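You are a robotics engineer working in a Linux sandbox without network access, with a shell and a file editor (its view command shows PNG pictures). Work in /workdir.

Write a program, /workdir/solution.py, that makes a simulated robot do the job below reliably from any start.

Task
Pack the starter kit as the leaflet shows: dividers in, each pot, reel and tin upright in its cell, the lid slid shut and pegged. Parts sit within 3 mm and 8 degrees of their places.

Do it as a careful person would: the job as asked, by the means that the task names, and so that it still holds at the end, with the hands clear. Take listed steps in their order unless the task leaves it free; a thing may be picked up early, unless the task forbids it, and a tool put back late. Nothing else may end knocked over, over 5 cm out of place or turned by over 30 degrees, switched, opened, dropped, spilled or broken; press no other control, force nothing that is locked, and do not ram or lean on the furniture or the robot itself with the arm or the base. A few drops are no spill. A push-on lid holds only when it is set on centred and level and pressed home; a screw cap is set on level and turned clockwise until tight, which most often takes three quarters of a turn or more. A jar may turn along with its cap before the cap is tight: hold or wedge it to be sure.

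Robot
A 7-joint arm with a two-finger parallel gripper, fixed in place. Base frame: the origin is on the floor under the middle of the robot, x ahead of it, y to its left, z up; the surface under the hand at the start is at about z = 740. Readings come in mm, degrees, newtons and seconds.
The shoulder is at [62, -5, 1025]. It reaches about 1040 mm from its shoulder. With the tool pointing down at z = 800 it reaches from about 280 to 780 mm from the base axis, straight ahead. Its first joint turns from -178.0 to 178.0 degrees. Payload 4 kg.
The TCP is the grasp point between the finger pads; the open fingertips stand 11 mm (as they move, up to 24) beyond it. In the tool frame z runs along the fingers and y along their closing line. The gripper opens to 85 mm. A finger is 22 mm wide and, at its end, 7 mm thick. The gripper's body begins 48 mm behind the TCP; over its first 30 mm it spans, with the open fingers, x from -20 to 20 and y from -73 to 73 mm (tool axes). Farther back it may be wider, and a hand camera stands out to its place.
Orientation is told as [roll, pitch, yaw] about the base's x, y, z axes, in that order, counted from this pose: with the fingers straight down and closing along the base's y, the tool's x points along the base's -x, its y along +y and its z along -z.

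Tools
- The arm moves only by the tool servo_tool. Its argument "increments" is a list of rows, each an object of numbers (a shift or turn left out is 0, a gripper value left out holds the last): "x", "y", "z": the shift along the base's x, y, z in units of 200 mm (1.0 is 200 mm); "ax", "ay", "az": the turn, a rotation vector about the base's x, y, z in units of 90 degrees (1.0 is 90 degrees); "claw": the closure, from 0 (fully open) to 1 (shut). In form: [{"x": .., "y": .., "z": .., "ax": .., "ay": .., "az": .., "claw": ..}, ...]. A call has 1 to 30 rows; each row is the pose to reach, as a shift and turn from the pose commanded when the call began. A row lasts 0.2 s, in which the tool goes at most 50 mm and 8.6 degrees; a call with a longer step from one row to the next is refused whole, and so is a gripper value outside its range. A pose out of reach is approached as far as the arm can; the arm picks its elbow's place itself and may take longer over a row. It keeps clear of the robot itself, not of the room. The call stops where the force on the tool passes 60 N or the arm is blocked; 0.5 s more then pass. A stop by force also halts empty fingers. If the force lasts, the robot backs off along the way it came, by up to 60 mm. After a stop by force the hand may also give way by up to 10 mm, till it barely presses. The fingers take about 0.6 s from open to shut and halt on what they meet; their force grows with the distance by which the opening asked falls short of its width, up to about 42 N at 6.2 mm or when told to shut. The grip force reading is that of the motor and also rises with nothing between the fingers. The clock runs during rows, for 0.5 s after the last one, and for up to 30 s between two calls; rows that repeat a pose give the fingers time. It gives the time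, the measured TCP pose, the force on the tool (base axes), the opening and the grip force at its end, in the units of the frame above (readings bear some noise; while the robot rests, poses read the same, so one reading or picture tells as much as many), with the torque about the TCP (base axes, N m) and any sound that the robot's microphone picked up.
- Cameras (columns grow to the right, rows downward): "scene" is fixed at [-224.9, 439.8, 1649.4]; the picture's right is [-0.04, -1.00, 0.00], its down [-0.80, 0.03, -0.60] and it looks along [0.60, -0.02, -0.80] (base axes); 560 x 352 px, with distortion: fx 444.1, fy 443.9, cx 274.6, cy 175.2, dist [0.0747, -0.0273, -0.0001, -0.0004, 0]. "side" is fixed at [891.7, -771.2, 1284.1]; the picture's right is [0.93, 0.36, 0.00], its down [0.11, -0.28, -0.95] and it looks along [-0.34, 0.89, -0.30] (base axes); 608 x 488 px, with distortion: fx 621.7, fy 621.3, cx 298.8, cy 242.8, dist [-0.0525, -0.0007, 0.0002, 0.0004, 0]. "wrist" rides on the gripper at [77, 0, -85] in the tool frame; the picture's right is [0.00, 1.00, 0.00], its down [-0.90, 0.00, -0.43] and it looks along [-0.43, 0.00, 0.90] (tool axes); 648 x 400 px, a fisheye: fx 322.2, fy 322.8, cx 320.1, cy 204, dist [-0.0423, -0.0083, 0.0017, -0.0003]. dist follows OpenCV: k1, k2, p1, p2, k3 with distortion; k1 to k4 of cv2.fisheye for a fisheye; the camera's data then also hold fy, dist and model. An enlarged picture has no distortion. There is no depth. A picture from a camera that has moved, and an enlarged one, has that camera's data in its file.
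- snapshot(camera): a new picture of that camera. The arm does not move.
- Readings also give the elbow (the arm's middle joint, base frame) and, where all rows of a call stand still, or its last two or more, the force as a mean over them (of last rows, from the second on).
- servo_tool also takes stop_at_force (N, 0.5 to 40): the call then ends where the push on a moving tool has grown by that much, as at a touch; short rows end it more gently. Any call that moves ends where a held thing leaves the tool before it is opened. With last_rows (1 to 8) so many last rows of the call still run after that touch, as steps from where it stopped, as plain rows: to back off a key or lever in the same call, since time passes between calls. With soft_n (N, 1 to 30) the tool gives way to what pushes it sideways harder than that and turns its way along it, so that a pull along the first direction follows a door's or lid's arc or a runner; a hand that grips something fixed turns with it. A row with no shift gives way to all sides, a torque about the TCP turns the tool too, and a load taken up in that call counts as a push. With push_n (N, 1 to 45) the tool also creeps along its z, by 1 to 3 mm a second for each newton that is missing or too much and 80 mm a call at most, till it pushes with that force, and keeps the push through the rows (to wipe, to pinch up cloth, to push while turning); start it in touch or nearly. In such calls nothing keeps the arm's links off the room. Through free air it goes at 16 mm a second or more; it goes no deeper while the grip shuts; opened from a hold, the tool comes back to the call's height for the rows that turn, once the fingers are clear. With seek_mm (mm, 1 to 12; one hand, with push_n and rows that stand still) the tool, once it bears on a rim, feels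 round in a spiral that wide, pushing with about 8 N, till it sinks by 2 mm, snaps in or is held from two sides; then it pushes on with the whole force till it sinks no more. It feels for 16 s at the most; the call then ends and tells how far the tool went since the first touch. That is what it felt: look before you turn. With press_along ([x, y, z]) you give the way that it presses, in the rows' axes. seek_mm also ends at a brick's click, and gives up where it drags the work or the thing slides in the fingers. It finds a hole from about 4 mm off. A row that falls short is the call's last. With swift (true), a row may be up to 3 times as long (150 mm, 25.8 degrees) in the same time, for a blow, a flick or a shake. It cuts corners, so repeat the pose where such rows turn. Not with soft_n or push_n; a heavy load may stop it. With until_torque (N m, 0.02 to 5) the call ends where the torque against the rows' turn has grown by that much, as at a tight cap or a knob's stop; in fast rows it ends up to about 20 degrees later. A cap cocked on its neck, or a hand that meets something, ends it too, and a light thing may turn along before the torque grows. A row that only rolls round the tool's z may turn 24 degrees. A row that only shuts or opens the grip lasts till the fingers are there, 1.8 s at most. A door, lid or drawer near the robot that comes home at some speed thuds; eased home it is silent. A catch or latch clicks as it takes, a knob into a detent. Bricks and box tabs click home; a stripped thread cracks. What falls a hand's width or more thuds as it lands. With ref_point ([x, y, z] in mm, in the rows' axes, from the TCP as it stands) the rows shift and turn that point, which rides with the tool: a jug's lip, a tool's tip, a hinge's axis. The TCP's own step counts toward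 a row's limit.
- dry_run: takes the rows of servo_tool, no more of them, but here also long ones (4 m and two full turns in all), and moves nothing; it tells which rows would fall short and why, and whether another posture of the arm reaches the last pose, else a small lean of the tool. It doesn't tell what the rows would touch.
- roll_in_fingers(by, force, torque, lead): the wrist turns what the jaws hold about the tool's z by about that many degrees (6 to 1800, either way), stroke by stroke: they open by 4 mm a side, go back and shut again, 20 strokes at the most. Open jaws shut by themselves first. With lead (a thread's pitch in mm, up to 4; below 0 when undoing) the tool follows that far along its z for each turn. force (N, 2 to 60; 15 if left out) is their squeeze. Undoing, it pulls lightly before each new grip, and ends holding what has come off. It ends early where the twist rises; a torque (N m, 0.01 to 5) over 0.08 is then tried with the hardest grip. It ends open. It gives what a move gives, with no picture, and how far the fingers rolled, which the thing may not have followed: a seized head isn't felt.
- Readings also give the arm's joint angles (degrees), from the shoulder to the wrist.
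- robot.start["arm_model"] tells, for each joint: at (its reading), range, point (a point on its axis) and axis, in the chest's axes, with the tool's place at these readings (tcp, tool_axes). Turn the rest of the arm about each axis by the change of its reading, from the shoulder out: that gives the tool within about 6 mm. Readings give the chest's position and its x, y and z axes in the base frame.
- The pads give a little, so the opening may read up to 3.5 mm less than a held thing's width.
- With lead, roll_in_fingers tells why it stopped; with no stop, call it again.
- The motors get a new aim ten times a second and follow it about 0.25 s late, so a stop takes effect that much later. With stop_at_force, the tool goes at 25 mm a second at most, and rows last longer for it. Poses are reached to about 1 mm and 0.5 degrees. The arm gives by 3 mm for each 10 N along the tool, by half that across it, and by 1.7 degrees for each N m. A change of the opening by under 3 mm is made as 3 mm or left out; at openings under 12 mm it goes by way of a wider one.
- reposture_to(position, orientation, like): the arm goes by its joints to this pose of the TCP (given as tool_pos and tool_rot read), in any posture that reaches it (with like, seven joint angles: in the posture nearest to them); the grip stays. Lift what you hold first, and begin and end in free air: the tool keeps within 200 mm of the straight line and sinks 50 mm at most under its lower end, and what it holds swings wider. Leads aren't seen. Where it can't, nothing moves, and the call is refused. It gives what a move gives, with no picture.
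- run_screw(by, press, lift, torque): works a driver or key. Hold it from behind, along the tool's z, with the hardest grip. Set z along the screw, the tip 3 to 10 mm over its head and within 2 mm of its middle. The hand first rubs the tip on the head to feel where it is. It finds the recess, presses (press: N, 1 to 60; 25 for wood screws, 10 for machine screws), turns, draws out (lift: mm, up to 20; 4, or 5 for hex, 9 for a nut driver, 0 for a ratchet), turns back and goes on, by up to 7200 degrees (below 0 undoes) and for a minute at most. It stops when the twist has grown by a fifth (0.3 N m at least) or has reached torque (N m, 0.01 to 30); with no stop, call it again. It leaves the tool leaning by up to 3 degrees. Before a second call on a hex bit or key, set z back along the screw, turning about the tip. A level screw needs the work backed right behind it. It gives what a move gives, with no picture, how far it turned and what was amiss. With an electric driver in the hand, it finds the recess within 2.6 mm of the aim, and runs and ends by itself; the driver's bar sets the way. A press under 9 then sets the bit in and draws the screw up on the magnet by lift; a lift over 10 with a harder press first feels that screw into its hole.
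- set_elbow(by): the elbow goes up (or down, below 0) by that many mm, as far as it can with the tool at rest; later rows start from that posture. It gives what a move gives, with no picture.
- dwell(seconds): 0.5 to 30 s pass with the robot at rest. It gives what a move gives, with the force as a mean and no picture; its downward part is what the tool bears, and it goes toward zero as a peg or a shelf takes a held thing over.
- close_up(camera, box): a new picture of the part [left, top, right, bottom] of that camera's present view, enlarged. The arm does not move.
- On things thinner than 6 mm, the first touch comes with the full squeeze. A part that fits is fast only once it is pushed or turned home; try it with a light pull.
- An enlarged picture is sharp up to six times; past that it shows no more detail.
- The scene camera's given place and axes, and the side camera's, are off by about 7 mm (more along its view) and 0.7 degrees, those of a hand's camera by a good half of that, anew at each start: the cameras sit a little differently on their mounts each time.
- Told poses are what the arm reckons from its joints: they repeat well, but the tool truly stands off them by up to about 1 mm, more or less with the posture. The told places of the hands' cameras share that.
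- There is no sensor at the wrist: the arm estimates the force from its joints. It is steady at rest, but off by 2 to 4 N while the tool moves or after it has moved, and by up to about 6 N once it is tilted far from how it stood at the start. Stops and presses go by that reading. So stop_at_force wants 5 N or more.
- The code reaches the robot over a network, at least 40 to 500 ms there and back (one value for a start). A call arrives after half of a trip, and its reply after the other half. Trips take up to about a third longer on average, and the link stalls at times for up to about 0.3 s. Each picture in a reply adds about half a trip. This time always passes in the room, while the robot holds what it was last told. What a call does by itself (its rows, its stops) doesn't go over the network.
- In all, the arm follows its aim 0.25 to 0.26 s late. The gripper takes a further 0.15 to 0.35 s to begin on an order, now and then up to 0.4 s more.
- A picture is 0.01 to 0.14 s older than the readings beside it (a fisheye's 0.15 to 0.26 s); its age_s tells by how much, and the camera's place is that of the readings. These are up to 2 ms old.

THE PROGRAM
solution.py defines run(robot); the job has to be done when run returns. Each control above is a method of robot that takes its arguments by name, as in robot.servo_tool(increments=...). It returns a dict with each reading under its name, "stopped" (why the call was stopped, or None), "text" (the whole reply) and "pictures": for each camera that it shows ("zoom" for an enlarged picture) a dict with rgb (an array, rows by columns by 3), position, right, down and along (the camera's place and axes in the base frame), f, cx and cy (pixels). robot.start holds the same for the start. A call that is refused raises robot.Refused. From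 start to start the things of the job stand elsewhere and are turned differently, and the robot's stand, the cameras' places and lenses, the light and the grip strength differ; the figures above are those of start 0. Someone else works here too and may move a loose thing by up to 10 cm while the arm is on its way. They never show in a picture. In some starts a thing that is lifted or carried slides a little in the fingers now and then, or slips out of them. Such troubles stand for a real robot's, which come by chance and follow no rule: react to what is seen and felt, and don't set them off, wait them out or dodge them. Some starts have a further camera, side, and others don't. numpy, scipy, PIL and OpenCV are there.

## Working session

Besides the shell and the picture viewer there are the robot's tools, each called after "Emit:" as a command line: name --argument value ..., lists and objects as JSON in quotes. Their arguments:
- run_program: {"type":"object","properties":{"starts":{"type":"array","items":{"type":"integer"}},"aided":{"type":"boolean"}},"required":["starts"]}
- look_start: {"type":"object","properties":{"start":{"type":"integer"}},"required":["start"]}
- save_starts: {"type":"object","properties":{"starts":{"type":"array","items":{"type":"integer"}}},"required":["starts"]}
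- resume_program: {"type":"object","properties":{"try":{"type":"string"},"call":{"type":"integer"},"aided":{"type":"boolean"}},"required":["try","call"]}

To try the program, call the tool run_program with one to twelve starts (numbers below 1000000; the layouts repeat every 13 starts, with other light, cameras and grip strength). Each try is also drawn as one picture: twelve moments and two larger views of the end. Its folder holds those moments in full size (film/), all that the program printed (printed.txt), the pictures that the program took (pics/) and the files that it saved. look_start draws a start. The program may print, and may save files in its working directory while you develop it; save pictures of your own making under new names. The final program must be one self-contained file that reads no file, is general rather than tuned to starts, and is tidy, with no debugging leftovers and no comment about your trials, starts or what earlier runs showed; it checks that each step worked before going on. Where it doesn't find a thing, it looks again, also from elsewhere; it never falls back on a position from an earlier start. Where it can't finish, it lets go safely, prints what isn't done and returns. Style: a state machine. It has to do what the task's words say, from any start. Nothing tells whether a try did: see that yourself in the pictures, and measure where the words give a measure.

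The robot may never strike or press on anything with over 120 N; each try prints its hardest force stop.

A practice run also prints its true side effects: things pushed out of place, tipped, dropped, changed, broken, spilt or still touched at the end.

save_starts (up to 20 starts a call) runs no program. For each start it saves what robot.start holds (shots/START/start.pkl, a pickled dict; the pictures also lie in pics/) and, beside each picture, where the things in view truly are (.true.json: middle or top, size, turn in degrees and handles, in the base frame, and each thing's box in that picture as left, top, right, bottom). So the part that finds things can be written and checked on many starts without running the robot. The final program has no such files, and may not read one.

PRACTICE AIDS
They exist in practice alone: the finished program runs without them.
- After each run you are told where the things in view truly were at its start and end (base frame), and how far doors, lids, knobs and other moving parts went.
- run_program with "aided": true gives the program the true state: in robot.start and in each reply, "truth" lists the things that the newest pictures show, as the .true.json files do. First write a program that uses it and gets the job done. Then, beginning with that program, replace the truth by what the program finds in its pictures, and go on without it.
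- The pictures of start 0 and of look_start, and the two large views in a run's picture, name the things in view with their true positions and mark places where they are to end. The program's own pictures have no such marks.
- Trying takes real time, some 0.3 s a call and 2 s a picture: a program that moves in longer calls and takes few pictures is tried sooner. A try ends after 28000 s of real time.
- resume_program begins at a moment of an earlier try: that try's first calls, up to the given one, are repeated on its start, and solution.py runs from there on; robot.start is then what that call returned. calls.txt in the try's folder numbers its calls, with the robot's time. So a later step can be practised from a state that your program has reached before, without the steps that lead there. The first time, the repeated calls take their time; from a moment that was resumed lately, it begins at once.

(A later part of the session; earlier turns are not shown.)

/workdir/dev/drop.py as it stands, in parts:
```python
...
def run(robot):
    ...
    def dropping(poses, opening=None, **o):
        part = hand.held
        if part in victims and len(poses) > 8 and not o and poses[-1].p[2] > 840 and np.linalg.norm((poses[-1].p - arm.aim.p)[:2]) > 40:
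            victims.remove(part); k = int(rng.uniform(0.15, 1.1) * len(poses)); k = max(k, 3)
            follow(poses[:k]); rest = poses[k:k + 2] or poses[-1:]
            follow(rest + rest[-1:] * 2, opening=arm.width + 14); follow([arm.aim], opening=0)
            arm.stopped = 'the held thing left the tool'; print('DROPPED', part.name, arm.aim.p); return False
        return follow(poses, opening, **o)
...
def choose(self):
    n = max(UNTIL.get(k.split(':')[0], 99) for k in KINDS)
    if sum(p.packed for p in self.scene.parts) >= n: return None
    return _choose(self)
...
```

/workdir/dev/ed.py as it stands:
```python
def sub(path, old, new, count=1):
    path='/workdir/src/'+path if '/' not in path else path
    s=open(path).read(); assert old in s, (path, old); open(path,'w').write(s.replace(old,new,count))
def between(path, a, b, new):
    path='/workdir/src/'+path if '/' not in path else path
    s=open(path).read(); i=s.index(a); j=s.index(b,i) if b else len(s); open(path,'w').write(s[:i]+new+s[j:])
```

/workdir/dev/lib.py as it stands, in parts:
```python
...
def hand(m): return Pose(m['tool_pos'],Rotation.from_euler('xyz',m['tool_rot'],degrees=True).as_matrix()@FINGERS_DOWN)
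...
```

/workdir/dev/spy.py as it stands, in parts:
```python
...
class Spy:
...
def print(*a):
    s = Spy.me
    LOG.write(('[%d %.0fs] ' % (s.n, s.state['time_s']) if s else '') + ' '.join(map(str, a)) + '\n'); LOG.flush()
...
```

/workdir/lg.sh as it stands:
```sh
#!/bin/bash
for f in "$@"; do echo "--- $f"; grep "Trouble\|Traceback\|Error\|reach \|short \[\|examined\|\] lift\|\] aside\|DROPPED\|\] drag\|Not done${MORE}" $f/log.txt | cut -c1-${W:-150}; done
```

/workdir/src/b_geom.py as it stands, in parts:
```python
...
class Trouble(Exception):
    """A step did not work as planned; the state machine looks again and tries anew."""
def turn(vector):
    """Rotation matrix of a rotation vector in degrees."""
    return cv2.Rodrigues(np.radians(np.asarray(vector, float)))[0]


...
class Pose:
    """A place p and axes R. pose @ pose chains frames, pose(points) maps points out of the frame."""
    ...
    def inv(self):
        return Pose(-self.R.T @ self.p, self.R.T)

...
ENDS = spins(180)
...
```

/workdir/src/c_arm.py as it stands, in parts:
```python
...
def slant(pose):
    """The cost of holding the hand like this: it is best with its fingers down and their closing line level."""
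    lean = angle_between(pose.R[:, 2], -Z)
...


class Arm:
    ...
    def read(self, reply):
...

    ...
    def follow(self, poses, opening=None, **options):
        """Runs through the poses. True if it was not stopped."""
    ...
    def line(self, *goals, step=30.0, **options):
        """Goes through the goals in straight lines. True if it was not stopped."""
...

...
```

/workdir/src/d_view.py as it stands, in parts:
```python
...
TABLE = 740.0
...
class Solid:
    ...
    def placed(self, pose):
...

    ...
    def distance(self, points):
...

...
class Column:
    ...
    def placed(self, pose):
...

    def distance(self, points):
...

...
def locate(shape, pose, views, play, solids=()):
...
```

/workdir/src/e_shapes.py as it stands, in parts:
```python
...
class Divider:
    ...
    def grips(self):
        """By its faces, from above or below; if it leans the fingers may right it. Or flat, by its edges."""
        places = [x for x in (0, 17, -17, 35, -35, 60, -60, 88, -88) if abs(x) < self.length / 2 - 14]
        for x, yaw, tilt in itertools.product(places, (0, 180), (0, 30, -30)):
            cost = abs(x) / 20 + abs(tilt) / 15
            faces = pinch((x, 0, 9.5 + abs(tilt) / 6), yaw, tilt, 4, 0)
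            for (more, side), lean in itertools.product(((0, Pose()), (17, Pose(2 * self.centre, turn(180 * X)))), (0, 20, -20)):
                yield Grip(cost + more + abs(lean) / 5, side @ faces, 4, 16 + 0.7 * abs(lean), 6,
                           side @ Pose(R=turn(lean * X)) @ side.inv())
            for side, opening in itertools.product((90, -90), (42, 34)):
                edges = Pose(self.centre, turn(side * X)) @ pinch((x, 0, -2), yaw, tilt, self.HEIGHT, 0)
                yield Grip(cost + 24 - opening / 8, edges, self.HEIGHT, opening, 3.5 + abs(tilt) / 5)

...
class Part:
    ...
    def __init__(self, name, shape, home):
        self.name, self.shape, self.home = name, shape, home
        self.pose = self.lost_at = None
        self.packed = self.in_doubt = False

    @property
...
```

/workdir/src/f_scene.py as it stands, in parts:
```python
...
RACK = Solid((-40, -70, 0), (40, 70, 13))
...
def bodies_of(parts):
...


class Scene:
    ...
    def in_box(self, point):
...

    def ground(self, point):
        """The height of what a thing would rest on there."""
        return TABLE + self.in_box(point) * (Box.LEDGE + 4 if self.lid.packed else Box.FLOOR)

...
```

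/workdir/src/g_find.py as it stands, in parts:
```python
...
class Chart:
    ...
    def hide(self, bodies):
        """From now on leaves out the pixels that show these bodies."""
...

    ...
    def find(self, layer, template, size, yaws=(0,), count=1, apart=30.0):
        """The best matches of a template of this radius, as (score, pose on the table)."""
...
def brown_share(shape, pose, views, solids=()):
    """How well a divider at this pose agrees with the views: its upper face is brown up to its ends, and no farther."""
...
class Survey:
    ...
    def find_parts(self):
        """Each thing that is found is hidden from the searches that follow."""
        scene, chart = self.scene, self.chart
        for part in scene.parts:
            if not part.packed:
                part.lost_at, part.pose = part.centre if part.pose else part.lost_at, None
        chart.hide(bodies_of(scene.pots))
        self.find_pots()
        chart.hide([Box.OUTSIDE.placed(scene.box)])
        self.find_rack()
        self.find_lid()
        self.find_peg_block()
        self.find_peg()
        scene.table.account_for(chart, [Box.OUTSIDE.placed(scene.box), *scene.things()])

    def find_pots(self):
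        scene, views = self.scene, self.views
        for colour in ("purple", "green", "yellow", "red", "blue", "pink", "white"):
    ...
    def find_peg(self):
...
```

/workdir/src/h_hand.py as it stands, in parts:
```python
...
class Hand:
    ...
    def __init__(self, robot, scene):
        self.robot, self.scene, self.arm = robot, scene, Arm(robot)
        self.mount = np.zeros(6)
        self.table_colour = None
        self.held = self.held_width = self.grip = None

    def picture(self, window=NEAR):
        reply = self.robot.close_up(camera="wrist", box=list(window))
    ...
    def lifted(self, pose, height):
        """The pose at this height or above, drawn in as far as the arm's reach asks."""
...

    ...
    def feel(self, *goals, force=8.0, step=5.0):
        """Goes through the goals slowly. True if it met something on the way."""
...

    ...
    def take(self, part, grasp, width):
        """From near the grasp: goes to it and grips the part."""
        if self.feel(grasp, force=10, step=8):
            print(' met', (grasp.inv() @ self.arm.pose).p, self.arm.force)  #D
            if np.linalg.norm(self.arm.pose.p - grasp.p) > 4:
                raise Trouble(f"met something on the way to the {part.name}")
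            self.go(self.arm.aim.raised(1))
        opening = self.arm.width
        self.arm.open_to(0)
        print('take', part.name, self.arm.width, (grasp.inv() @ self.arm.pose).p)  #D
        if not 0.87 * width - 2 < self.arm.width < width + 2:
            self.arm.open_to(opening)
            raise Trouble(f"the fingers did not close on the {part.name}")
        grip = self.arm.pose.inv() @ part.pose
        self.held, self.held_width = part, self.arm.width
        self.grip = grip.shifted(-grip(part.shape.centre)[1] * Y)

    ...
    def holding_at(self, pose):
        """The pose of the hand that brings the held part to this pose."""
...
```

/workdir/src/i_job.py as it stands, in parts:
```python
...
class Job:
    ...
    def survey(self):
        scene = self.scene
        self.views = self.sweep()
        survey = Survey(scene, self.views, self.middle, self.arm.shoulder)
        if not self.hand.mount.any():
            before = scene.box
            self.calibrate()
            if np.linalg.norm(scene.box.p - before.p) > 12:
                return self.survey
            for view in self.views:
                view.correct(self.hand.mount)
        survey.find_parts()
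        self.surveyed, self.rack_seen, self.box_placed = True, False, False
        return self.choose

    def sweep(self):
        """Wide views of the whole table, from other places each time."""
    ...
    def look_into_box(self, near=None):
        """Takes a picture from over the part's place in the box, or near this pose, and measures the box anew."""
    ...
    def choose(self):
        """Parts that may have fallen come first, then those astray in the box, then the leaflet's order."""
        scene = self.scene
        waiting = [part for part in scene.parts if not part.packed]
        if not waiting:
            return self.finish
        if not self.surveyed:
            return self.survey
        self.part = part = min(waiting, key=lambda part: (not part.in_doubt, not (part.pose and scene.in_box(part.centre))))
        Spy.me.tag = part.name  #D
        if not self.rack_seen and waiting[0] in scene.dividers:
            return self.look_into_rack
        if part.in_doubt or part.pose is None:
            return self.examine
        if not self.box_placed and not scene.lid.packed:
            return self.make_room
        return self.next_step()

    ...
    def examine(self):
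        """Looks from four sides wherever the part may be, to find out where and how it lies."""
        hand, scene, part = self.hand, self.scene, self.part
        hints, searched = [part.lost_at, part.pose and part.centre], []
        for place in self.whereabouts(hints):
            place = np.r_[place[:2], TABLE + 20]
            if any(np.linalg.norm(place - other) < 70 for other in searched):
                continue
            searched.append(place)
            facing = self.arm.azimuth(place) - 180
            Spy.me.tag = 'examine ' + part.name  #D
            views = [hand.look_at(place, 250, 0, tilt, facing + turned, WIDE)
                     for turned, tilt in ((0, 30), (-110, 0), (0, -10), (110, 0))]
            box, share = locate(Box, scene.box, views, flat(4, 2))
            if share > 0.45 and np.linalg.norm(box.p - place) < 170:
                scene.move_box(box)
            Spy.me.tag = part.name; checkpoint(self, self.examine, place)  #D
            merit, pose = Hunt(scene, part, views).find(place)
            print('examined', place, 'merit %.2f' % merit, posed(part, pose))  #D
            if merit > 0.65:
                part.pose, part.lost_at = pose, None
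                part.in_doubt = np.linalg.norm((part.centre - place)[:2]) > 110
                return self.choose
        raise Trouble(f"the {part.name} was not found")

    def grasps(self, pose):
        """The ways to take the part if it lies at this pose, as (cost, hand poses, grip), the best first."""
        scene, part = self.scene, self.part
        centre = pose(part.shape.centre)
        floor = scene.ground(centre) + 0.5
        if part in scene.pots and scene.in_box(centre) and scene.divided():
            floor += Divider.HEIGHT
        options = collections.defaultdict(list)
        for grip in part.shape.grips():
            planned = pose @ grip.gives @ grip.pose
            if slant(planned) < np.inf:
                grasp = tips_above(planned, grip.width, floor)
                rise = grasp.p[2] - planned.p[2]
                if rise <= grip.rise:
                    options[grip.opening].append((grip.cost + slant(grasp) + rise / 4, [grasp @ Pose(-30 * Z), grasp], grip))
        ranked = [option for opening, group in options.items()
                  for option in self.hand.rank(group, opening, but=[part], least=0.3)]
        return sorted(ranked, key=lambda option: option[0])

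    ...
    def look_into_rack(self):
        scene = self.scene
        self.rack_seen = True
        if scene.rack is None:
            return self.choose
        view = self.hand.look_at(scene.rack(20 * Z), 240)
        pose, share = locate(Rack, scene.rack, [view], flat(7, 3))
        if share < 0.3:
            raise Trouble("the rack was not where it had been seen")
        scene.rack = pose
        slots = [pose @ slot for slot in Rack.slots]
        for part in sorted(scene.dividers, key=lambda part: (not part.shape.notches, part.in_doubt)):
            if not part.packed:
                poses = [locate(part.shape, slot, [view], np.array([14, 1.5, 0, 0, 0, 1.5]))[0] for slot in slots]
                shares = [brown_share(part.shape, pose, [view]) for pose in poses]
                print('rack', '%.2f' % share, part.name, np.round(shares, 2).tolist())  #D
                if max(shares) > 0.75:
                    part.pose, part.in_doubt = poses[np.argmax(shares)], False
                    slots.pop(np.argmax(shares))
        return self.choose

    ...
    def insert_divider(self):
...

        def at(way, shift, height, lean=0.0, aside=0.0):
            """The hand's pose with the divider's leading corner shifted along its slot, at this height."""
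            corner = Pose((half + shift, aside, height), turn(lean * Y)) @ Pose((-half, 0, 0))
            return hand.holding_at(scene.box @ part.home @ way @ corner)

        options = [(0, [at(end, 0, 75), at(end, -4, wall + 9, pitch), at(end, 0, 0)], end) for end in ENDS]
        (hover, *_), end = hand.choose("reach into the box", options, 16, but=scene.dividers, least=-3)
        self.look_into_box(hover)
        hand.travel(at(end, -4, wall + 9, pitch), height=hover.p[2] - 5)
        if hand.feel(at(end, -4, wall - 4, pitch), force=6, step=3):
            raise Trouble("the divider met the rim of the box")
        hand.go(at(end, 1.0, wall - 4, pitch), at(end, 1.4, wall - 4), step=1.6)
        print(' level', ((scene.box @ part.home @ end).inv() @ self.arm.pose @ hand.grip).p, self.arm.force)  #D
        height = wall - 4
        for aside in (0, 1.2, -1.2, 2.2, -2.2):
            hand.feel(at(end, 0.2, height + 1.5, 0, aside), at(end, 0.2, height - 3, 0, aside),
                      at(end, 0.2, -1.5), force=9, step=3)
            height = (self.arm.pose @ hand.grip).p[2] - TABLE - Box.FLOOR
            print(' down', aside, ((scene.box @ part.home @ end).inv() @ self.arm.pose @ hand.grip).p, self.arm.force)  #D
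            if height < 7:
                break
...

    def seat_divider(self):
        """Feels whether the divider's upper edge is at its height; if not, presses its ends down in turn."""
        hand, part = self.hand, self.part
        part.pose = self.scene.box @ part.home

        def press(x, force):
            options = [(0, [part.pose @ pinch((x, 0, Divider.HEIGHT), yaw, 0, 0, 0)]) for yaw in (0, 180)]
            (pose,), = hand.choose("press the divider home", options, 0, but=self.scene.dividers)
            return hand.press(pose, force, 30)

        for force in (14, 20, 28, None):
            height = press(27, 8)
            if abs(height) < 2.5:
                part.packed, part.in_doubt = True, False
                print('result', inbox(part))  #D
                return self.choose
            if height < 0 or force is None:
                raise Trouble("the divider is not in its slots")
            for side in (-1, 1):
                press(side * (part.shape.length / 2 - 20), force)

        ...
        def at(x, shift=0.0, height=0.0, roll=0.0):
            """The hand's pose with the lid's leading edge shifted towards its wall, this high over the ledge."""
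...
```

```bash
cd /workdir && cat > /tmp/e10.py <<'E'
exec(open('/workdir/dev/ed.py').read())
# rack as ground
sub('f_scene.py','''        return TABLE + self.in_box(point)''','''        if self.rack is not None and RACK.placed(self.rack).distance(np.r_[point[:2], TABLE + 5]) < 0:
            return TABLE + RACK.high[2]
        return TABLE + self.in_box(point)''')
# dividers keep their poses
sub('e_shapes.py','''        self.packed = self.in_doubt = False
''','''        self.packed = self.in_doubt = self.handled = False
''')
sub('h_hand.py','''        self.held, self.held_width = part, self.arm.width
''','''        self.held, self.held_width, part.handled = part, self.arm.width, True
''')
between('g_find.py','''        for part in scene.parts:
            if not part.packed:
                part.lost_at''','''        chart.hide(bodies_of(scene.pots))''','''        before = {part: part.pose for part in scene.parts[len(scene.dividers):] if not part.packed and part.pose}
        for part in before:
            part.lost_at, part.pose = part.centre, None
''')
sub('g_find.py','''        self.find_peg()
''','''        self.find_peg()
        for part, pose in before.items():
            if part.pose is None or abs(pose.R[2, 2]) < 0.99:
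                part.pose, part.in_doubt = pose, True
''')
between('i_job.py','''        for part in sorted(scene.dividers, key''','''        return self.choose

    def pick_divider''','''        for part in scene.dividers:
            if not part.handled:
                poses = [locate(part.shape, slot, [view], np.array([14, 1.5, 0, 0, 0, 1.5]))[0] for slot in slots]
                shares = [brown_share(part.shape, pose, [view]) for pose in poses]
                print('rack', '%.2f' % share, part.name, np.round(shares, 2).tolist())  #D
                part.pose, part.lost_at = None, pose(20 * Z)
                if max(shares) > 0.75:
                    part.pose = poses[np.argmax(shares)]
                    slots.pop(np.argmax(shares))
''')
sub('i_job.py','''        self.part = part = min(waiting, key=lambda part: (not part.in_doubt, not (part.pose and scene.in_box(part.centre))))
        Spy.me.tag = part.name  #D
        if not self.rack_seen and waiting[0] in scene.dividers:
            return self.look_into_rack
''','''        if not self.rack_seen and not all(part.handled for part in scene.dividers):
            return self.look_into_rack
        self.part = part = min(waiting, key=lambda part: 0 if part.in_doubt or not part.pose else 2 - scene.in_box(part.centre))
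        Spy.me.tag = part.name  #D
''')
sub('i_job.py','''"""Parts that may have fallen come first,''','''"""Parts that are missing or may have fallen come first,''')
# examine
sub('i_job.py','''        hints, searched = [part.lost_at, part.pose and part.centre], []
''','''        hints, searched, finds = [part.lost_at, part.pose and part.centre], [], [(0.65, None, None)]
''')
between('i_job.py','''            if merit > 0.65:''','''    def grasps''','''            finds.append((merit, pose, place))
            if merit > 0.95:
                break
        _, pose, place = max(finds, key=lambda find: find[0])
        if pose is None:
            raise Trouble(f"the {part.name} was not found")
        part.pose, part.lost_at = pose, None
        part.in_doubt = np.linalg.norm((part.centre - place)[:2]) > 110
        return self.choose

''')
# failed grasps
sub('h_hand.py','''        self.held = self.held_width = self.grip = None
''','''        self.held = self.held_width = self.grip = None
        self.failed_grasps = []
''')
sub('h_hand.py','''        if self.feel(grasp, force=10, step=8):''','''        self.failed_grasps.append(grasp)
        if self.feel(grasp, force=10, step=8):''')
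sub('h_hand.py','''        grip = self.arm.pose.inv() @ part.pose
''','''        self.failed_grasps.pop()
        grip = self.arm.pose.inv() @ part.pose
''')
sub('i_job.py','''                    options[grip.opening].append((grip.cost + slant(grasp) + rise / 4, [grasp @ Pose(-30 * Z), grasp], grip))
''','''                    failures = sum(np.linalg.norm(grasp.p - other.p) < 12 and abs(grasp.R[:, 1] @ other.R[:, 1]) > 0.9
                                   for other in self.hand.failed_grasps)
                    cost = grip.cost + slant(grasp) + rise / 4 + 8 * failures
                    options[grip.opening].append((cost, [grasp @ Pose(-30 * Z), grasp], grip))
''')
sub('e_shapes.py','cost + 24 - opening / 8','cost + 50 - opening / 8')
# either end may lead
between('i_job.py','''        def at(way, shift, height''','''        self.look_into_box(hover)''','''        def at(way, shift, height, lean=0.0, aside=0.0):
            """The hand's pose with the divider's leading corner shifted along its slot, at this height."""
            end, lead = way
            corner = Pose((half + shift, aside, height), turn(lean * Y)) @ Pose((-half, 0, 0))
            return hand.holding_at(scene.box @ part.home @ end @ corner @ lead)

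        options = [(way[1].R[0, 0] < 0, [at(way, 0, 75), at(way, -4, wall + 9, pitch), at(way, 0, 0)], way)
                   for way in itertools.product(ENDS, ENDS)]
        (hover, *_), way = hand.choose("reach into the box", options, 16, but=scene.dividers, least=-3)
''')
s=open('/workdir/src/i_job.py').read(); i=s.index('        self.look_into_box(hover)'); j=s.index('    def seat_divider')
s=s[:i]+s[i:j].replace('at(end,','at(way,').replace('part.home @ end)','part.home @ way[0])')+s[j:]; open('/workdir/src/i_job.py','w').write(s)
sub('/workdir/dev/drop.py','follow(rest + rest[-1:] * 2, opening=arm.width + 14); follow([arm.aim], opening=0)','follow(rest + rest[-1:] * 3, opening=arm.width + 14); arm.line(hand.lifted(arm.aim, arm.aim.p[2] + 40)); follow([arm.aim], opening=0)')
E
python /tmp/e10.py; ./build.sh drop; grep -n "class Solid" -A22 src/b_geom.py src/d_view.py | grep -A4 "def distance"
```

```text
2513 solution.py
src/d_view.py-33-    def distance(self, points):
src/d_view.py-34-        local = self.pose.inv()(points)
src/d_view.py-35-        return overshoot(np.maximum(self.low - local, local - self.high))
src/d_view.py-36-
```

Emit:
run_program --starts '[301,302,304,305,306]' --aided true

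```text
start 301: the program ran to its end; ended at 836 s after 364 calls; force stops 0; side effects: none; picture: runs/032_start301/film.png
truly, at the start (base frame, mm): kit box middle [504.0, 472.0, 771.0], turned -52.0 degrees; long divider middle [711.0, 220.0, 759.0], turned -48.0 degrees; short divider middle [630.0, 148.0, 759.0], turned -48.0 degrees; short divider middle [657.0, 172.0, 759.0], turned -48.0 degrees; short divider middle [684.0, 196.0, 759.0], turned -48.0 degrees; red bead pot middle [446.0, 715.0, 760.0], turned 54.0 degrees; yellow bead pot middle [299.0, 469.0, 760.0], turned -113.0 degrees; green bead pot middle [512.0, 682.0, 760.0], turned 170.0 degrees; purple bead pot middle [369.0, 406.0, 760.0], turned 104.0 degrees; pink bead pot middle [206.0, 655.0, 760.0], turned -150.0 degrees; white thread reel middle [253.0, 577.0, 760.0], turned 140.0 degrees; blue thread reel middle [311.0, 758.0, 760.0], turned -70.0 degrees; clasp tin middle [314.0, 607.0, 759.0], turned 30.0 degrees; sliding lid middle [799.0, 337.0, 752.0], turned 137.0 degrees; locking peg middle [568.0, 328.0, 756.0], turned -136.0 degrees; peg block middle [481.0, 325.0, 751.0], turned -45.0 degrees
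truly, at the end (base frame, mm): kit box middle [502.0, 472.0, 771.0], turned -51.0 degrees; long divider middle [498.0, 477.0, 762.0], turned -51.0 degrees; short divider middle [629.0, 148.0, 759.0], turned -48.0 degrees; short divider middle [642.0, 392.0, 742.0], turned -156.0 degrees; short divider middle [465.0, 519.0, 762.0], turned -141.0 degrees; red bead pot middle [446.0, 715.0, 760.0], turned 54.0 degrees; yellow bead pot middle [299.0, 469.0, 760.0], turned -113.0 degrees; green bead pot middle [512.0, 682.0, 760.0], turned 170.0 degrees; purple bead pot middle [369.0, 406.0, 760.0], turned 104.0 degrees; pink bead pot middle [206.0, 655.0, 760.0], turned -150.0 degrees; white thread reel middle [253.0, 577.0, 760.0], turned 140.0 degrees; blue thread reel middle [311.0, 758.0, 760.0], turned -70.0 degrees; clasp tin middle [314.0, 607.0, 759.0], turned 30.0 degrees; sliding lid middle [799.0, 337.0, 752.0], turned 137.0 degrees; locking peg middle [568.0, 328.0, 756.0], turned -136.0 degrees; divider rack middle [670.0, 184.0, 746.0], turned -48.0 degrees
packed 2 troubles 9

start 302: the program ran to its end; ended at 410 s after 168 calls; force stops 0; side effects: none; picture: runs/032_start302/film.png
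truly, at the start (base frame, mm): kit box middle [437.0, 300.0, 771.0], turned 135.0 degrees; long divider middle [586.0, 110.0, 759.0], turned -73.0 degrees; short divider middle [482.0, 79.0, 759.0], turned -73.0 degrees; short divider middle [517.0, 89.0, 759.0], turned -73.0 degrees; short divider middle [551.0, 100.0, 759.0], turned -73.0 degrees; red bead pot middle [142.0, 395.0, 760.0], turned -45.0 degrees; yellow bead pot middle [598.0, 385.0, 760.0], turned 55.0 degrees; green bead pot middle [97.0, 622.0, 760.0], turned 61.0 degrees; purple bead pot middle [264.0, 490.0, 760.0], turned -39.0 degrees; pink bead pot middle [223.0, 401.0, 760.0], turned 128.0 degrees; white thread reel middle [290.0, 554.0, 760.0], turned -20.0 degrees; blue thread reel middle [455.0, 520.0, 760.0], turned 49.0 degrees; clasp tin middle [257.0, 325.0, 759.0], turned 48.0 degrees; sliding lid middle [784.0, 154.0, 752.0], turned 125.0 degrees; locking peg middle [646.0, 325.0, 756.0], turned -54.0 degrees; peg block middle [410.0, 184.0, 751.0], turned -45.0 degrees
truly, at the end (base frame, mm): kit box middle [439.0, 302.0, 771.0], turned 136.0 degrees; long divider middle [444.0, 298.0, 762.0], turned -44.0 degrees; short divider middle [404.0, 335.0, 762.0], turned 46.0 degrees; short divider middle [443.0, 298.0, 762.0], turned -134.0 degrees; short divider middle [482.0, 260.0, 762.0], turned -134.0 degrees; red bead pot middle [142.0, 395.0, 760.0], turned -45.0 degrees; yellow bead pot middle [598.0, 385.0, 760.0], turned 55.0 degrees; green bead pot middle [97.0, 622.0, 760.0], turned 61.0 degrees; purple bead pot middle [264.0, 490.0, 760.0], turned -39.0 degrees; pink bead pot middle [223.0, 401.0, 760.0], turned 128.0 degrees; white thread reel middle [290.0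, 554.0, 760.0], turned -20.0 degrees; blue thread reel middle [455.0, 520.0, 760.0], turned 49.0 degrees; clasp tin middle [257.0, 325.0, 759.0], turned 48.0 degrees; sliding lid middle [784.0, 154.0, 752.0], turned 125.0 degrees; locking peg middle [646.0, 325.0, 756.0], turned -54.0 degrees; peg block middle [410.0, 184.0, 751.0], turned -45.0 degrees
packed 4 troubles 1

start 304: the program ran to its end; ended at 672 s after 266 calls; force stops 0; side effects: none; picture: runs/032_start304/film.png
truly, at the start (base frame, mm): kit box middle [463.0, 376.0, 771.0], turned -44.0 degrees; long divider middle [655.0, 149.0, 759.0], turned -27.0 degrees; short divider middle [606.0, 52.0, 759.0], turned -27.0 degrees; short divider middle [623.0, 84.0, 759.0], turned -27.0 degrees; short divider middle [639.0, 116.0, 759.0], turned -27.0 degrees; red bead pot middle [354.0, 317.0, 760.0], turned 62.0 degrees; yellow bead pot middle [93.0, 534.0, 760.0], turned -5.0 degrees; green bead pot middle [162.0, 573.0, 760.0], turned 152.0 degrees; purple bead pot middle [527.0, 487.0, 760.0], turned -47.0 degrees; pink bead pot middle [227.0, 445.0, 760.0], turned 23.0 degrees; white thread reel middle [248.0, 537.0, 760.0], turned 37.0 degrees; blue thread reel middle [397.0, 638.0, 760.0], turned -27.0 degrees; clasp tin middle [490.0, 556.0, 759.0], turned -12.0 degrees; sliding lid middle [799.0, 229.0, 752.0], turned -44.0 degrees; locking peg middle [583.0, 482.0, 756.0], turned -159.0 degrees; divider rack middle [631.0, 100.0, 746.0], turned -27.0 degrees
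truly, at the end (base frame, mm): kit box middle [464.0, 377.0, 771.0], turned -44.0 degrees; long divider middle [460.0, 381.0, 762.0], turned -44.0 degrees; short divider middle [498.0, 344.0, 762.0], turned -134.0 degrees; short divider middle [460.0, 381.0, 762.0], turned 46.0 degrees; short divider middle [420.0, 418.0, 762.0], turned 46.0 degrees; red bead pot middle [354.0, 317.0, 760.0], turned 62.0 degrees; yellow bead pot middle [93.0, 534.0, 760.0], turned -5.0 degrees; green bead pot middle [162.0, 573.0, 760.0], turned 152.0 degrees; purple bead pot middle [527.0, 487.0, 760.0], turned -47.0 degrees; pink bead pot middle [227.0, 445.0, 760.0], turned 23.0 degrees; white thread reel middle [248.0, 537.0, 760.0], turned 37.0 degrees; blue thread reel middle [397.0, 637.0, 760.0], turned -27.0 degrees; clasp tin middle [493.0, 561.0, 759.0], turned -5.0 degrees; sliding lid middle [799.0, 229.0, 752.0], turned -44.0 degrees; locking peg middle [583.0, 482.0, 756.0], turned -159.0 degrees; peg block middle [445.0, 219.0, 751.0], turned -45.0 degrees
packed 4 troubles 3

start 305: the program ran to its end; ended at 553 s after 223 calls; force stops 0; side effects: none; picture: runs/032_start305/film.png
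truly, at the start (base frame, mm): kit box middle [462.0, 365.0, 771.0], turned 129.0 degrees; long divider middle [653.0, 177.0, 759.0], turned -42.0 degrees; short divider middle [580.0, 97.0, 759.0], turned -42.0 degrees; short divider middle [604.0, 123.0, 759.0], turned -42.0 degrees; short divider middle [628.0, 150.0, 759.0], turned -42.0 degrees; red bead pot middle [283.0, 652.0, 760.0], turned -124.0 degrees; yellow bead pot middle [345.0, 606.0, 760.0], turned 116.0 degrees; green bead pot middle [240.0, 421.0, 760.0], turned 21.0 degrees; purple bead pot middle [247.0, 548.0, 760.0], turned 87.0 degrees; pink bead pot middle [596.0, 389.0, 760.0], turned 63.0 degrees; white thread reel middle [166.0, 659.0, 760.0], turned 31.0 degrees; blue thread reel middle [307.0, 326.0, 760.0], turned 159.0 degrees; clasp tin middle [195.0, 489.0, 759.0], turned 86.0 degrees; sliding lid middle [770.0, 227.0, 752.0], turned -50.0 degrees; locking peg middle [397.0, 528.0, 756.0], turned 80.0 degrees; peg block middle [410.0, 255.0, 751.0], turned -45.0 degrees
truly, at the end (base frame, mm): kit box middle [464.0, 367.0, 771.0], turned 130.0 degrees; long divider middle [468.0, 361.0, 762.0], turned -50.0 degrees; short divider middle [433.0, 403.0, 762.0], turned 40.0 degrees; short divider middle [468.0, 362.0, 762.0], turned 40.0 degrees; short divider middle [502.0, 320.0, 762.0], turned 39.0 degrees; red bead pot middle [283.0, 652.0, 760.0], turned -124.0 degrees; yellow bead pot middle [345.0, 606.0, 760.0], turned 116.0 degrees; green bead pot middle [240.0, 421.0, 760.0], turned 21.0 degrees; purple bead pot middle [247.0, 548.0, 760.0], turned 87.0 degrees; pink bead pot middle [596.0, 389.0, 760.0], turned 63.0 degrees; white thread reel middle [166.0, 659.0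, 760.0], turned 31.0 degrees; blue thread reel middle [307.0, 326.0, 760.0], turned 159.0 degrees; clasp tin middle [195.0, 489.0, 759.0], turned 86.0 degrees; sliding lid middle [770.0, 227.0, 752.0], turned -50.0 degrees; locking peg middle [397.0, 528.0, 756.0], turned 80.0 degrees; peg block middle [410.0, 255.0, 751.0], turned -45.0 degrees
packed 4 troubles 2

start 306: the program ran to its end; ended at 393 s after 183 calls; force stops 0; side effects: none; picture: runs/032_start306/film.png
truly, at the start (base frame, mm): kit box middle [416.0, 370.0, 771.0], turned -45.0 degrees; long divider middle [632.0, 110.0, 759.0], turned -47.0 degrees; short divider middle [553.0, 37.0, 759.0], turned -47.0 degrees; short divider middle [579.0, 61.0, 759.0], turned -47.0 degrees; short divider middle [605.0, 86.0, 759.0], turned -47.0 degrees; red bead pot middle [284.0, 310.0, 760.0], turned 7.0 degrees; yellow bead pot middle [117.0, 648.0, 760.0], turned 10.0 degrees; green bead pot middle [160.0, 592.0, 760.0], turned -143.0 degrees; purple bead pot middle [266.0, 747.0, 760.0], turned -42.0 degrees; pink bead pot middle [327.0, 527.0, 760.0], turned -132.0 degrees; white thread reel middle [256.0, 493.0, 760.0], turned -98.0 degrees; blue thread reel middle [437.0, 518.0, 760.0], turned -11.0 degrees; clasp tin middle [207.0, 383.0, 759.0], turned -115.0 degrees; sliding lid middle [854.0, 237.0, 752.0], turned 98.0 degrees; locking peg middle [502.0, 175.0, 756.0], turned 75.0 degrees; peg block middle [375.0, 219.0, 751.0], turned -45.0 degrees
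truly, at the end (base frame, mm): kit box middle [418.0, 372.0, 771.0], turned -46.0 degrees; long divider middle [413.0, 377.0, 762.0], turned -46.0 degrees; short divider middle [451.0, 338.0, 762.0], turned 44.0 degrees; short divider middle [413.0, 377.0, 762.0], turned 44.0 degrees; short divider middle [375.0, 415.0, 762.0], turned -136.0 degrees; red bead pot middle [284.0, 309.0, 760.0], turned 7.0 degrees; yellow bead pot middle [117.0, 648.0, 760.0], turned 10.0 degrees; green bead pot middle [160.0, 592.0, 760.0], turned -143.0 degrees; purple bead pot middle [266.0, 747.0, 760.0], turned -42.0 degrees; pink bead pot middle [327.0, 527.0, 760.0], turned -132.0 degrees; white thread reel middle [256.0, 493.0, 760.0], turned -98.0 degrees; blue thread reel middle [437.0, 518.0, 760.0], turned -11.0 degrees; clasp tin middle [207.0, 383.0, 759.0], turned -115.0 degrees; sliding lid middle [854.0, 237.0, 752.0], turned 98.0 degrees; locking peg middle [502.0, 175.0, 756.0], turned 75.0 degrees; peg block middle [375.0, 219.0, 751.0], turned -45.0 degrees
packed 4 troubles 1
```

```bash
cd /workdir && MORE='\|result' W=130 ./lg.sh runs/032_*
```

```text
--- runs/032_start301
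[51 113s] result long divider at [ 0.1 -0. ] yaw 0 tilt 0 z [748.0, 776.0]
[70 154s] result short divider at [0.7 0.4] yaw 0 tilt 0 z [748.0, 776.0]
[81 174s] DROPPED short divider [560.4 355.5 896.9]
[81 174s] Trouble: the short divider slipped out of the fingers.
[111 243s] examined [545.4 354.  760. ] merit 1.52 at [636.8 389.1 742. ] tilt 90  | err [-1.2  0.1  0. ] true tilt 90
[113 250s] drag [4.  3.3 0. ] [636.3 388.7 745. ]
[126 282s] examined [636.3 388.7 760. ] merit 1.55 at [641.  391.7 742. ] tilt 90  | err [-1.  -0.3  0. ] true tilt 90
[128 288s] Trouble: no room or reach to take the short divider.
[155 351s] examined [640.9 391.7 760. ] merit 1.57 at [641. 392. 742.] tilt 90  | err [-1. -0.  0.] true tilt 90
[157 358s] Trouble: no room or reach to take the short divider.
[185 423s] examined [640.6 391.9 760. ] merit 1.57 at [641.1 391.7 742. ] tilt 90  | err [-0.9 -0.3  0. ] true tilt 90
[187 430s] Trouble: no room or reach to take the short divider.
[215 497s] examined [640.6 391.8 760. ] merit 1.54 at [641.2 391.8 742. ] tilt 90  | err [-0.8 -0.2  0. ] true tilt 90
[217 504s] Trouble: no room or reach to take the short divider.
[244 569s] examined [640.8 391.5 760. ] merit 1.58 at [641.  391.7 742. ] tilt 90  | err [-1.  -0.3  0. ] true tilt 90
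[246 576s] Trouble: no room or reach to take the short divider.
[274 642s] examined [641. 392. 760.] merit 1.56 at [640.9 391.6 742. ] tilt 90  | err [-1.1 -0.4  0. ] true tilt 90
[276 650s] Trouble: no room or reach to take the short divider.
[304 715s] examined [640.9 391.8 760. ] merit 1.58 at [641.  391.7 742. ] tilt 90  | err [-1.  -0.3  0. ] true tilt 90
[306 722s] Trouble: no room or reach to take the short divider.
[333 784s] examined [641.1 391.7 760. ] merit 1.54 at [641.2 391.7 742. ] tilt 90  | err [-0.8 -0.3  0. ] true tilt 90
[335 791s] Trouble: no room or reach to take the short divider.
[355 836s] Not done: short divider, short divider, purple pot, green pot, yellow pot, red pot, clasp tin, blue reel, white reel, p
--- runs/032_start302
[50 122s] result long divider at [ 0.1 -0.7] yaw 0 tilt 0 z [748.0, 776.0]
[61 144s] DROPPED short divider [449.9 227.3 896.8]
[61 144s] Trouble: the short divider slipped out of the fingers.
[91 219s] examined [439.9 216.1 760. ] merit 1.13 at [428.9 205.6 809.2] tilt 48  | err [-0.1 -0.4  0.2] true tilt 48
[91 219s] lift 6.9 lean 18 4 16.0 [-47.2   0.   35.6] [0.5, 0.0, -0.9]
[95 235s] aside [598.3 276.1 740. ] [0.0, 0.0, 1.0] lean 30
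[101 252s] lift 1.8 lean 0 4 16.0 [-35.    0.   33.9] [0.0, 0.0, -1.0]
[106 263s] aside [620.5 287.5 740. ] [0.0, 0.0, 1.0] lean 0
[129 317s] result short divider at [0.4 0.6] yaw -1 tilt 0 z [748.0, 776.0]
[148 360s] result short divider at [0.1 0.8] yaw 0 tilt 0 z [748.0, 776.0]
[168 409s] result short divider at [ 0.6 -0.1] yaw 0 tilt 0 z [748.0, 776.0]
--- runs/032_start304
[44 105s] DROPPED long divider [655.2 148.8 896.6]
[44 105s] Trouble: the long divider slipped out of the fingers.
[72 176s] examined [654.8 149.  760. ] merit 1.23 at [649.  152.3 759.1] tilt 0  | err [1.  0.3 0.1] true tilt 0
[90 225s] result long divider at [0.8 0.1] yaw 0 tilt 0 z [748.0, 776.0]
[109 270s] result short divider at [-0.3 -0.4] yaw 0 tilt 0 z [748.0, 776.0]
[128 317s] result short divider at [ 0.1 -0.6] yaw 0 tilt 0 z [748.0, 776.0]
[139 339s] DROPPED short divider [515.9 262.1 896.8]
[139 339s] Trouble: the short divider slipped out of the fingers.
[166 408s] examined [503.2 255.1 760. ] merit 1.64 at [526.2 224.9 742. ] tilt 90  | err [ 0.2 -0.1  0. ] true tilt 90
[168 415s] lift 50.2 lean 0 28.0 34 [-35.  -21.9  14. ] [0.0, 1.0, -0.0]
[173 427s] aside [504.5 557.1 782. ] [0.0, -1.0, 0.0] lean 0
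[175 437s] Trouble: the short divider slipped out of the fingers.
[199 499s] examined [490.2 554.6 760. ] merit 1.60 at [545.4 546.6 742. ] tilt 90  | err [0.4 0.6 0. ] true tilt 90
[201 508s] drag [ 3.7 -3.6  0. ] [545.1 546.5 745. ]
[215 544s] examined [545.1 546.5 760. ] merit 1.65 at [548.6 542.4 742. ] tilt 90  | err [0.6 0.4 0. ] true tilt 90
[217 553s] lift 58.0 lean 30 28.0 34 [ -5.1 -18.7  14. ] [-0.5, 0.9, -0.0]
[222 563s] aside [402.2 651.3 782. ] [0.0, -1.0, 0.0] lean 30
[230 583s] lift 21.5 lean 70 4 30.0 [35.   0.  33.9] [0.0, 0.0, -1.0]
[237 602s] aside [381.8 570.5 740. ] [0.0, 0.0, 1.0] lean 0
[266 672s] result short divider at [-0.1  0.1] yaw 0 tilt 0 z [748.0, 776.0]
--- runs/032_start305
[51 120s] result long divider at [-0.5 -0.7] yaw 0 tilt 0 z [748.0, 776.0]
[62 140s] DROPPED short divider [596.5 185.5 896.5]
[62 140s] Trouble: the short divider slipped out of the fingers.
[91 213s] examined [604.2 172.1 760. ] merit 1.19 at [599.  156.5 755. ] tilt 90  | err [-0.  -0.5  3. ] true tilt 112
[93 221s] lift 59.0 lean 30 28.0 42 [ 46.9 -18.7  14. ] [-0.5, 0.9, -0.0]
[99 238s] Trouble: the fingers did not close on the short divider.
[128 312s] examined [599.2 155.8 760. ] merit 1.43 at [601.  162.4 754.9] tilt 109  | err [-0.  -0.6 -0.1] true tilt 109
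[128 312s] drag [-9.9 12.1  0. ] [601.  162.4 757.9]
[143 356s] examined [601.  162.4 760. ] merit 1.43 at [590.6 174.4 753.3] tilt 85  | err [ 0.6 -0.6 -0.7] true tilt 85
[143 356s] lift 51.3 lean 13 28.0 42 [-35.   21.9  14. ] [0.0, -1.0, -0.0]
[147 372s] aside [255.  423.4 782. ] [0.0, 1.0, 0.0] lean 0
[154 389s] lift 21.0 lean 70 4 30.0 [35.   0.  33.9] [0.0, 0.0, -1.0]
[160 404s] aside [289.5 449.8 740. ] [0.0, 0.0, 1.0] lean 0
[184 462s] result short divider at [0.1 0.4] yaw 0 tilt 0 z [748.0, 776.0]
[204 508s] result short divider at [-0.5 -0.6] yaw 0 tilt 0 z [748.0, 776.0]
[223 553s] result short divider at [0.  0.5] yaw 0 tilt 0 z [748.0, 776.0]
--- runs/032_start306
[50 105s] result long divider at [-0.6 -0. ] yaw 0 tilt 0 z [748.0, 776.0]
[69 144s] result short divider at [-0.3 -0.3] yaw 1 tilt 0 z [748.0, 776.0]
[89 185s] result short divider at [ 0.8 -0.1] yaw 0 tilt 0 z [748.0, 776.0]
[100 204s] DROPPED short divider [513.8 180.7 896.4]
[100 204s] Trouble: the short divider slipped out of the fingers.
[127 260s] examined [499.2 181.1 760. ] merit 1.58 at [495.5 154.4 742. ] tilt 90  | err [ 0.5 -0.6  0. ] true tilt 90
[138 288s] examined [502.8 174.4 760. ] merit 1.09 at [502.3 174.1 756. ] tilt 180  | err [ 0.3 -0.9  0. ] true tilt 180
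[140 301s] lift 47.6 lean 0 28.0 42 [-35.  -21.9  14. ] [0.0, 1.0, -0.0]
[145 310s] aside [284.1 323.8 782. ] [0.0, -1.0, 0.0] lean 0
[152 326s] lift 22.6 lean 70 4 30.0 [-35.    0.   33.9] [0.0, 0.0, -1.0]
[158 339s] aside [215.8 454.  740. ] [0.0, 0.0, 1.0] lean 0
[183 393s] result short divider at [-0.1  0.2] yaw 0 tilt 0 z [748.0, 776.0]
```

```bash
cd /workdir && ls && wc -l src/* && cat build.sh && cat lg.sh && ls runs | tail -20 && cat dev/kinds.txt && cat dev/drop.py
```

```text
__pycache__
build.sh
dev
lg.sh
mont.py
pics
runs
shots
solution.py
src
src_022
start0
v
    13 src/a_head.py
    93 src/b_geom.py
   175 src/c_arm.py
   328 src/d_view.py
   252 src/e_shapes.py
    98 src/f_scene.py
   269 src/g_find.py
   216 src/g_hunt.py
   221 src/h_hand.py
   748 src/i_job.py
  2413 total
#!/bin/bash
# usage: build.sh [driver]  (no driver: the final program)
cd /workdir
if [ -z "$1" ]; then cat src/*.py | grep -v '  #D$' > solution.py; else cat src/*.py dev/spy.py dev/helpers.py dev/$1.py > solution.py; fi
python -m py_compile solution.py && wc -l solution.py
#!/bin/bash
for f in "$@"; do echo "--- $f"; grep "Trouble\|Traceback\|Error\|reach \|short \[\|examined\|\] lift\|\] aside\|DROPPED\|\] drag\|Not done${MORE}" $f/log.txt | cut -c1-${W:-150}; done
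027_start87
027_start88
027_start90
028_start77
028_start78
029_start77
030_start200
030_start201
030_start202
031_start301
031_start302
031_start303
031_start304
031_start305
031_start306
032_start301
032_start302
032_start304
032_start305
032_start306
long:0.5 short
exec(open('/workdir/dev/drive.py').read().replace('def run(robot)', 'def run0(robot)'))
KINDS = open('/workdir/dev/kinds.txt').read().split()
def run(robot):
    job, state = make_job(robot); seed = int(abs(robot.start['pictures']['scene']['position'][0]) * 1000) if 'scene' in robot.start.get('pictures', {}) else 1
    rng = np.random.default_rng(seed); sc = job.scene
    groups = dict(long=sc.parts[:1], short=sc.parts[1:4], pot=sc.pots, tin=[sc.pots[4]], lid=[sc.lid], peg=[sc.parts[-1]])
    victims = [groups[k.split(':')[0]][rng.integers(len(groups[k.split(':')[0]]))] for k in KINDS if rng.random() < float((k + ':1').split(':')[1])]
    print('victims', [v.name for v in victims])
    hand, arm = job.hand, job.arm; follow = arm.follow
    def dropping(poses, opening=None, **o):
        part = hand.held
        if part in victims and len(poses) > 8 and not o and poses[-1].p[2] > 840 and np.linalg.norm((poses[-1].p - arm.aim.p)[:2]) > 40:
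            victims.remove(part); k = int(rng.uniform(0.15, 1.1) * len(poses)); k = max(k, 3)
            follow(poses[:k]); rest = poses[k:k + 2] or poses[-1:]
            follow(rest + rest[-1:] * 3, opening=arm.width + 14); arm.line(hand.lifted(arm.aim, arm.aim.p[2] + 40)); follow([arm.aim], opening=0)
            arm.stopped = 'the held thing left the tool'; print('DROPPED', part.name, arm.aim.p); return False
        return follow(poses, opening, **o)
    arm.follow = dropping
    try: job.run(state)
    except Exception: print(traceback.format_exc())
    builtins.print('packed', sum(p.packed for p in job.scene.parts), 'troubles', sum(n for (s, _), n in job.visits.items() if s == job.recover))
UNTIL = {'long': 4, 'short': 4}
_choose = Job.choose
def choose(self):
    n = max(UNTIL.get(k.split(':')[0], 99) for k in KINDS)
    if sum(p.packed for p in self.scene.parts) >= n: return None
    return _choose(self)
Job.choose = choose
```

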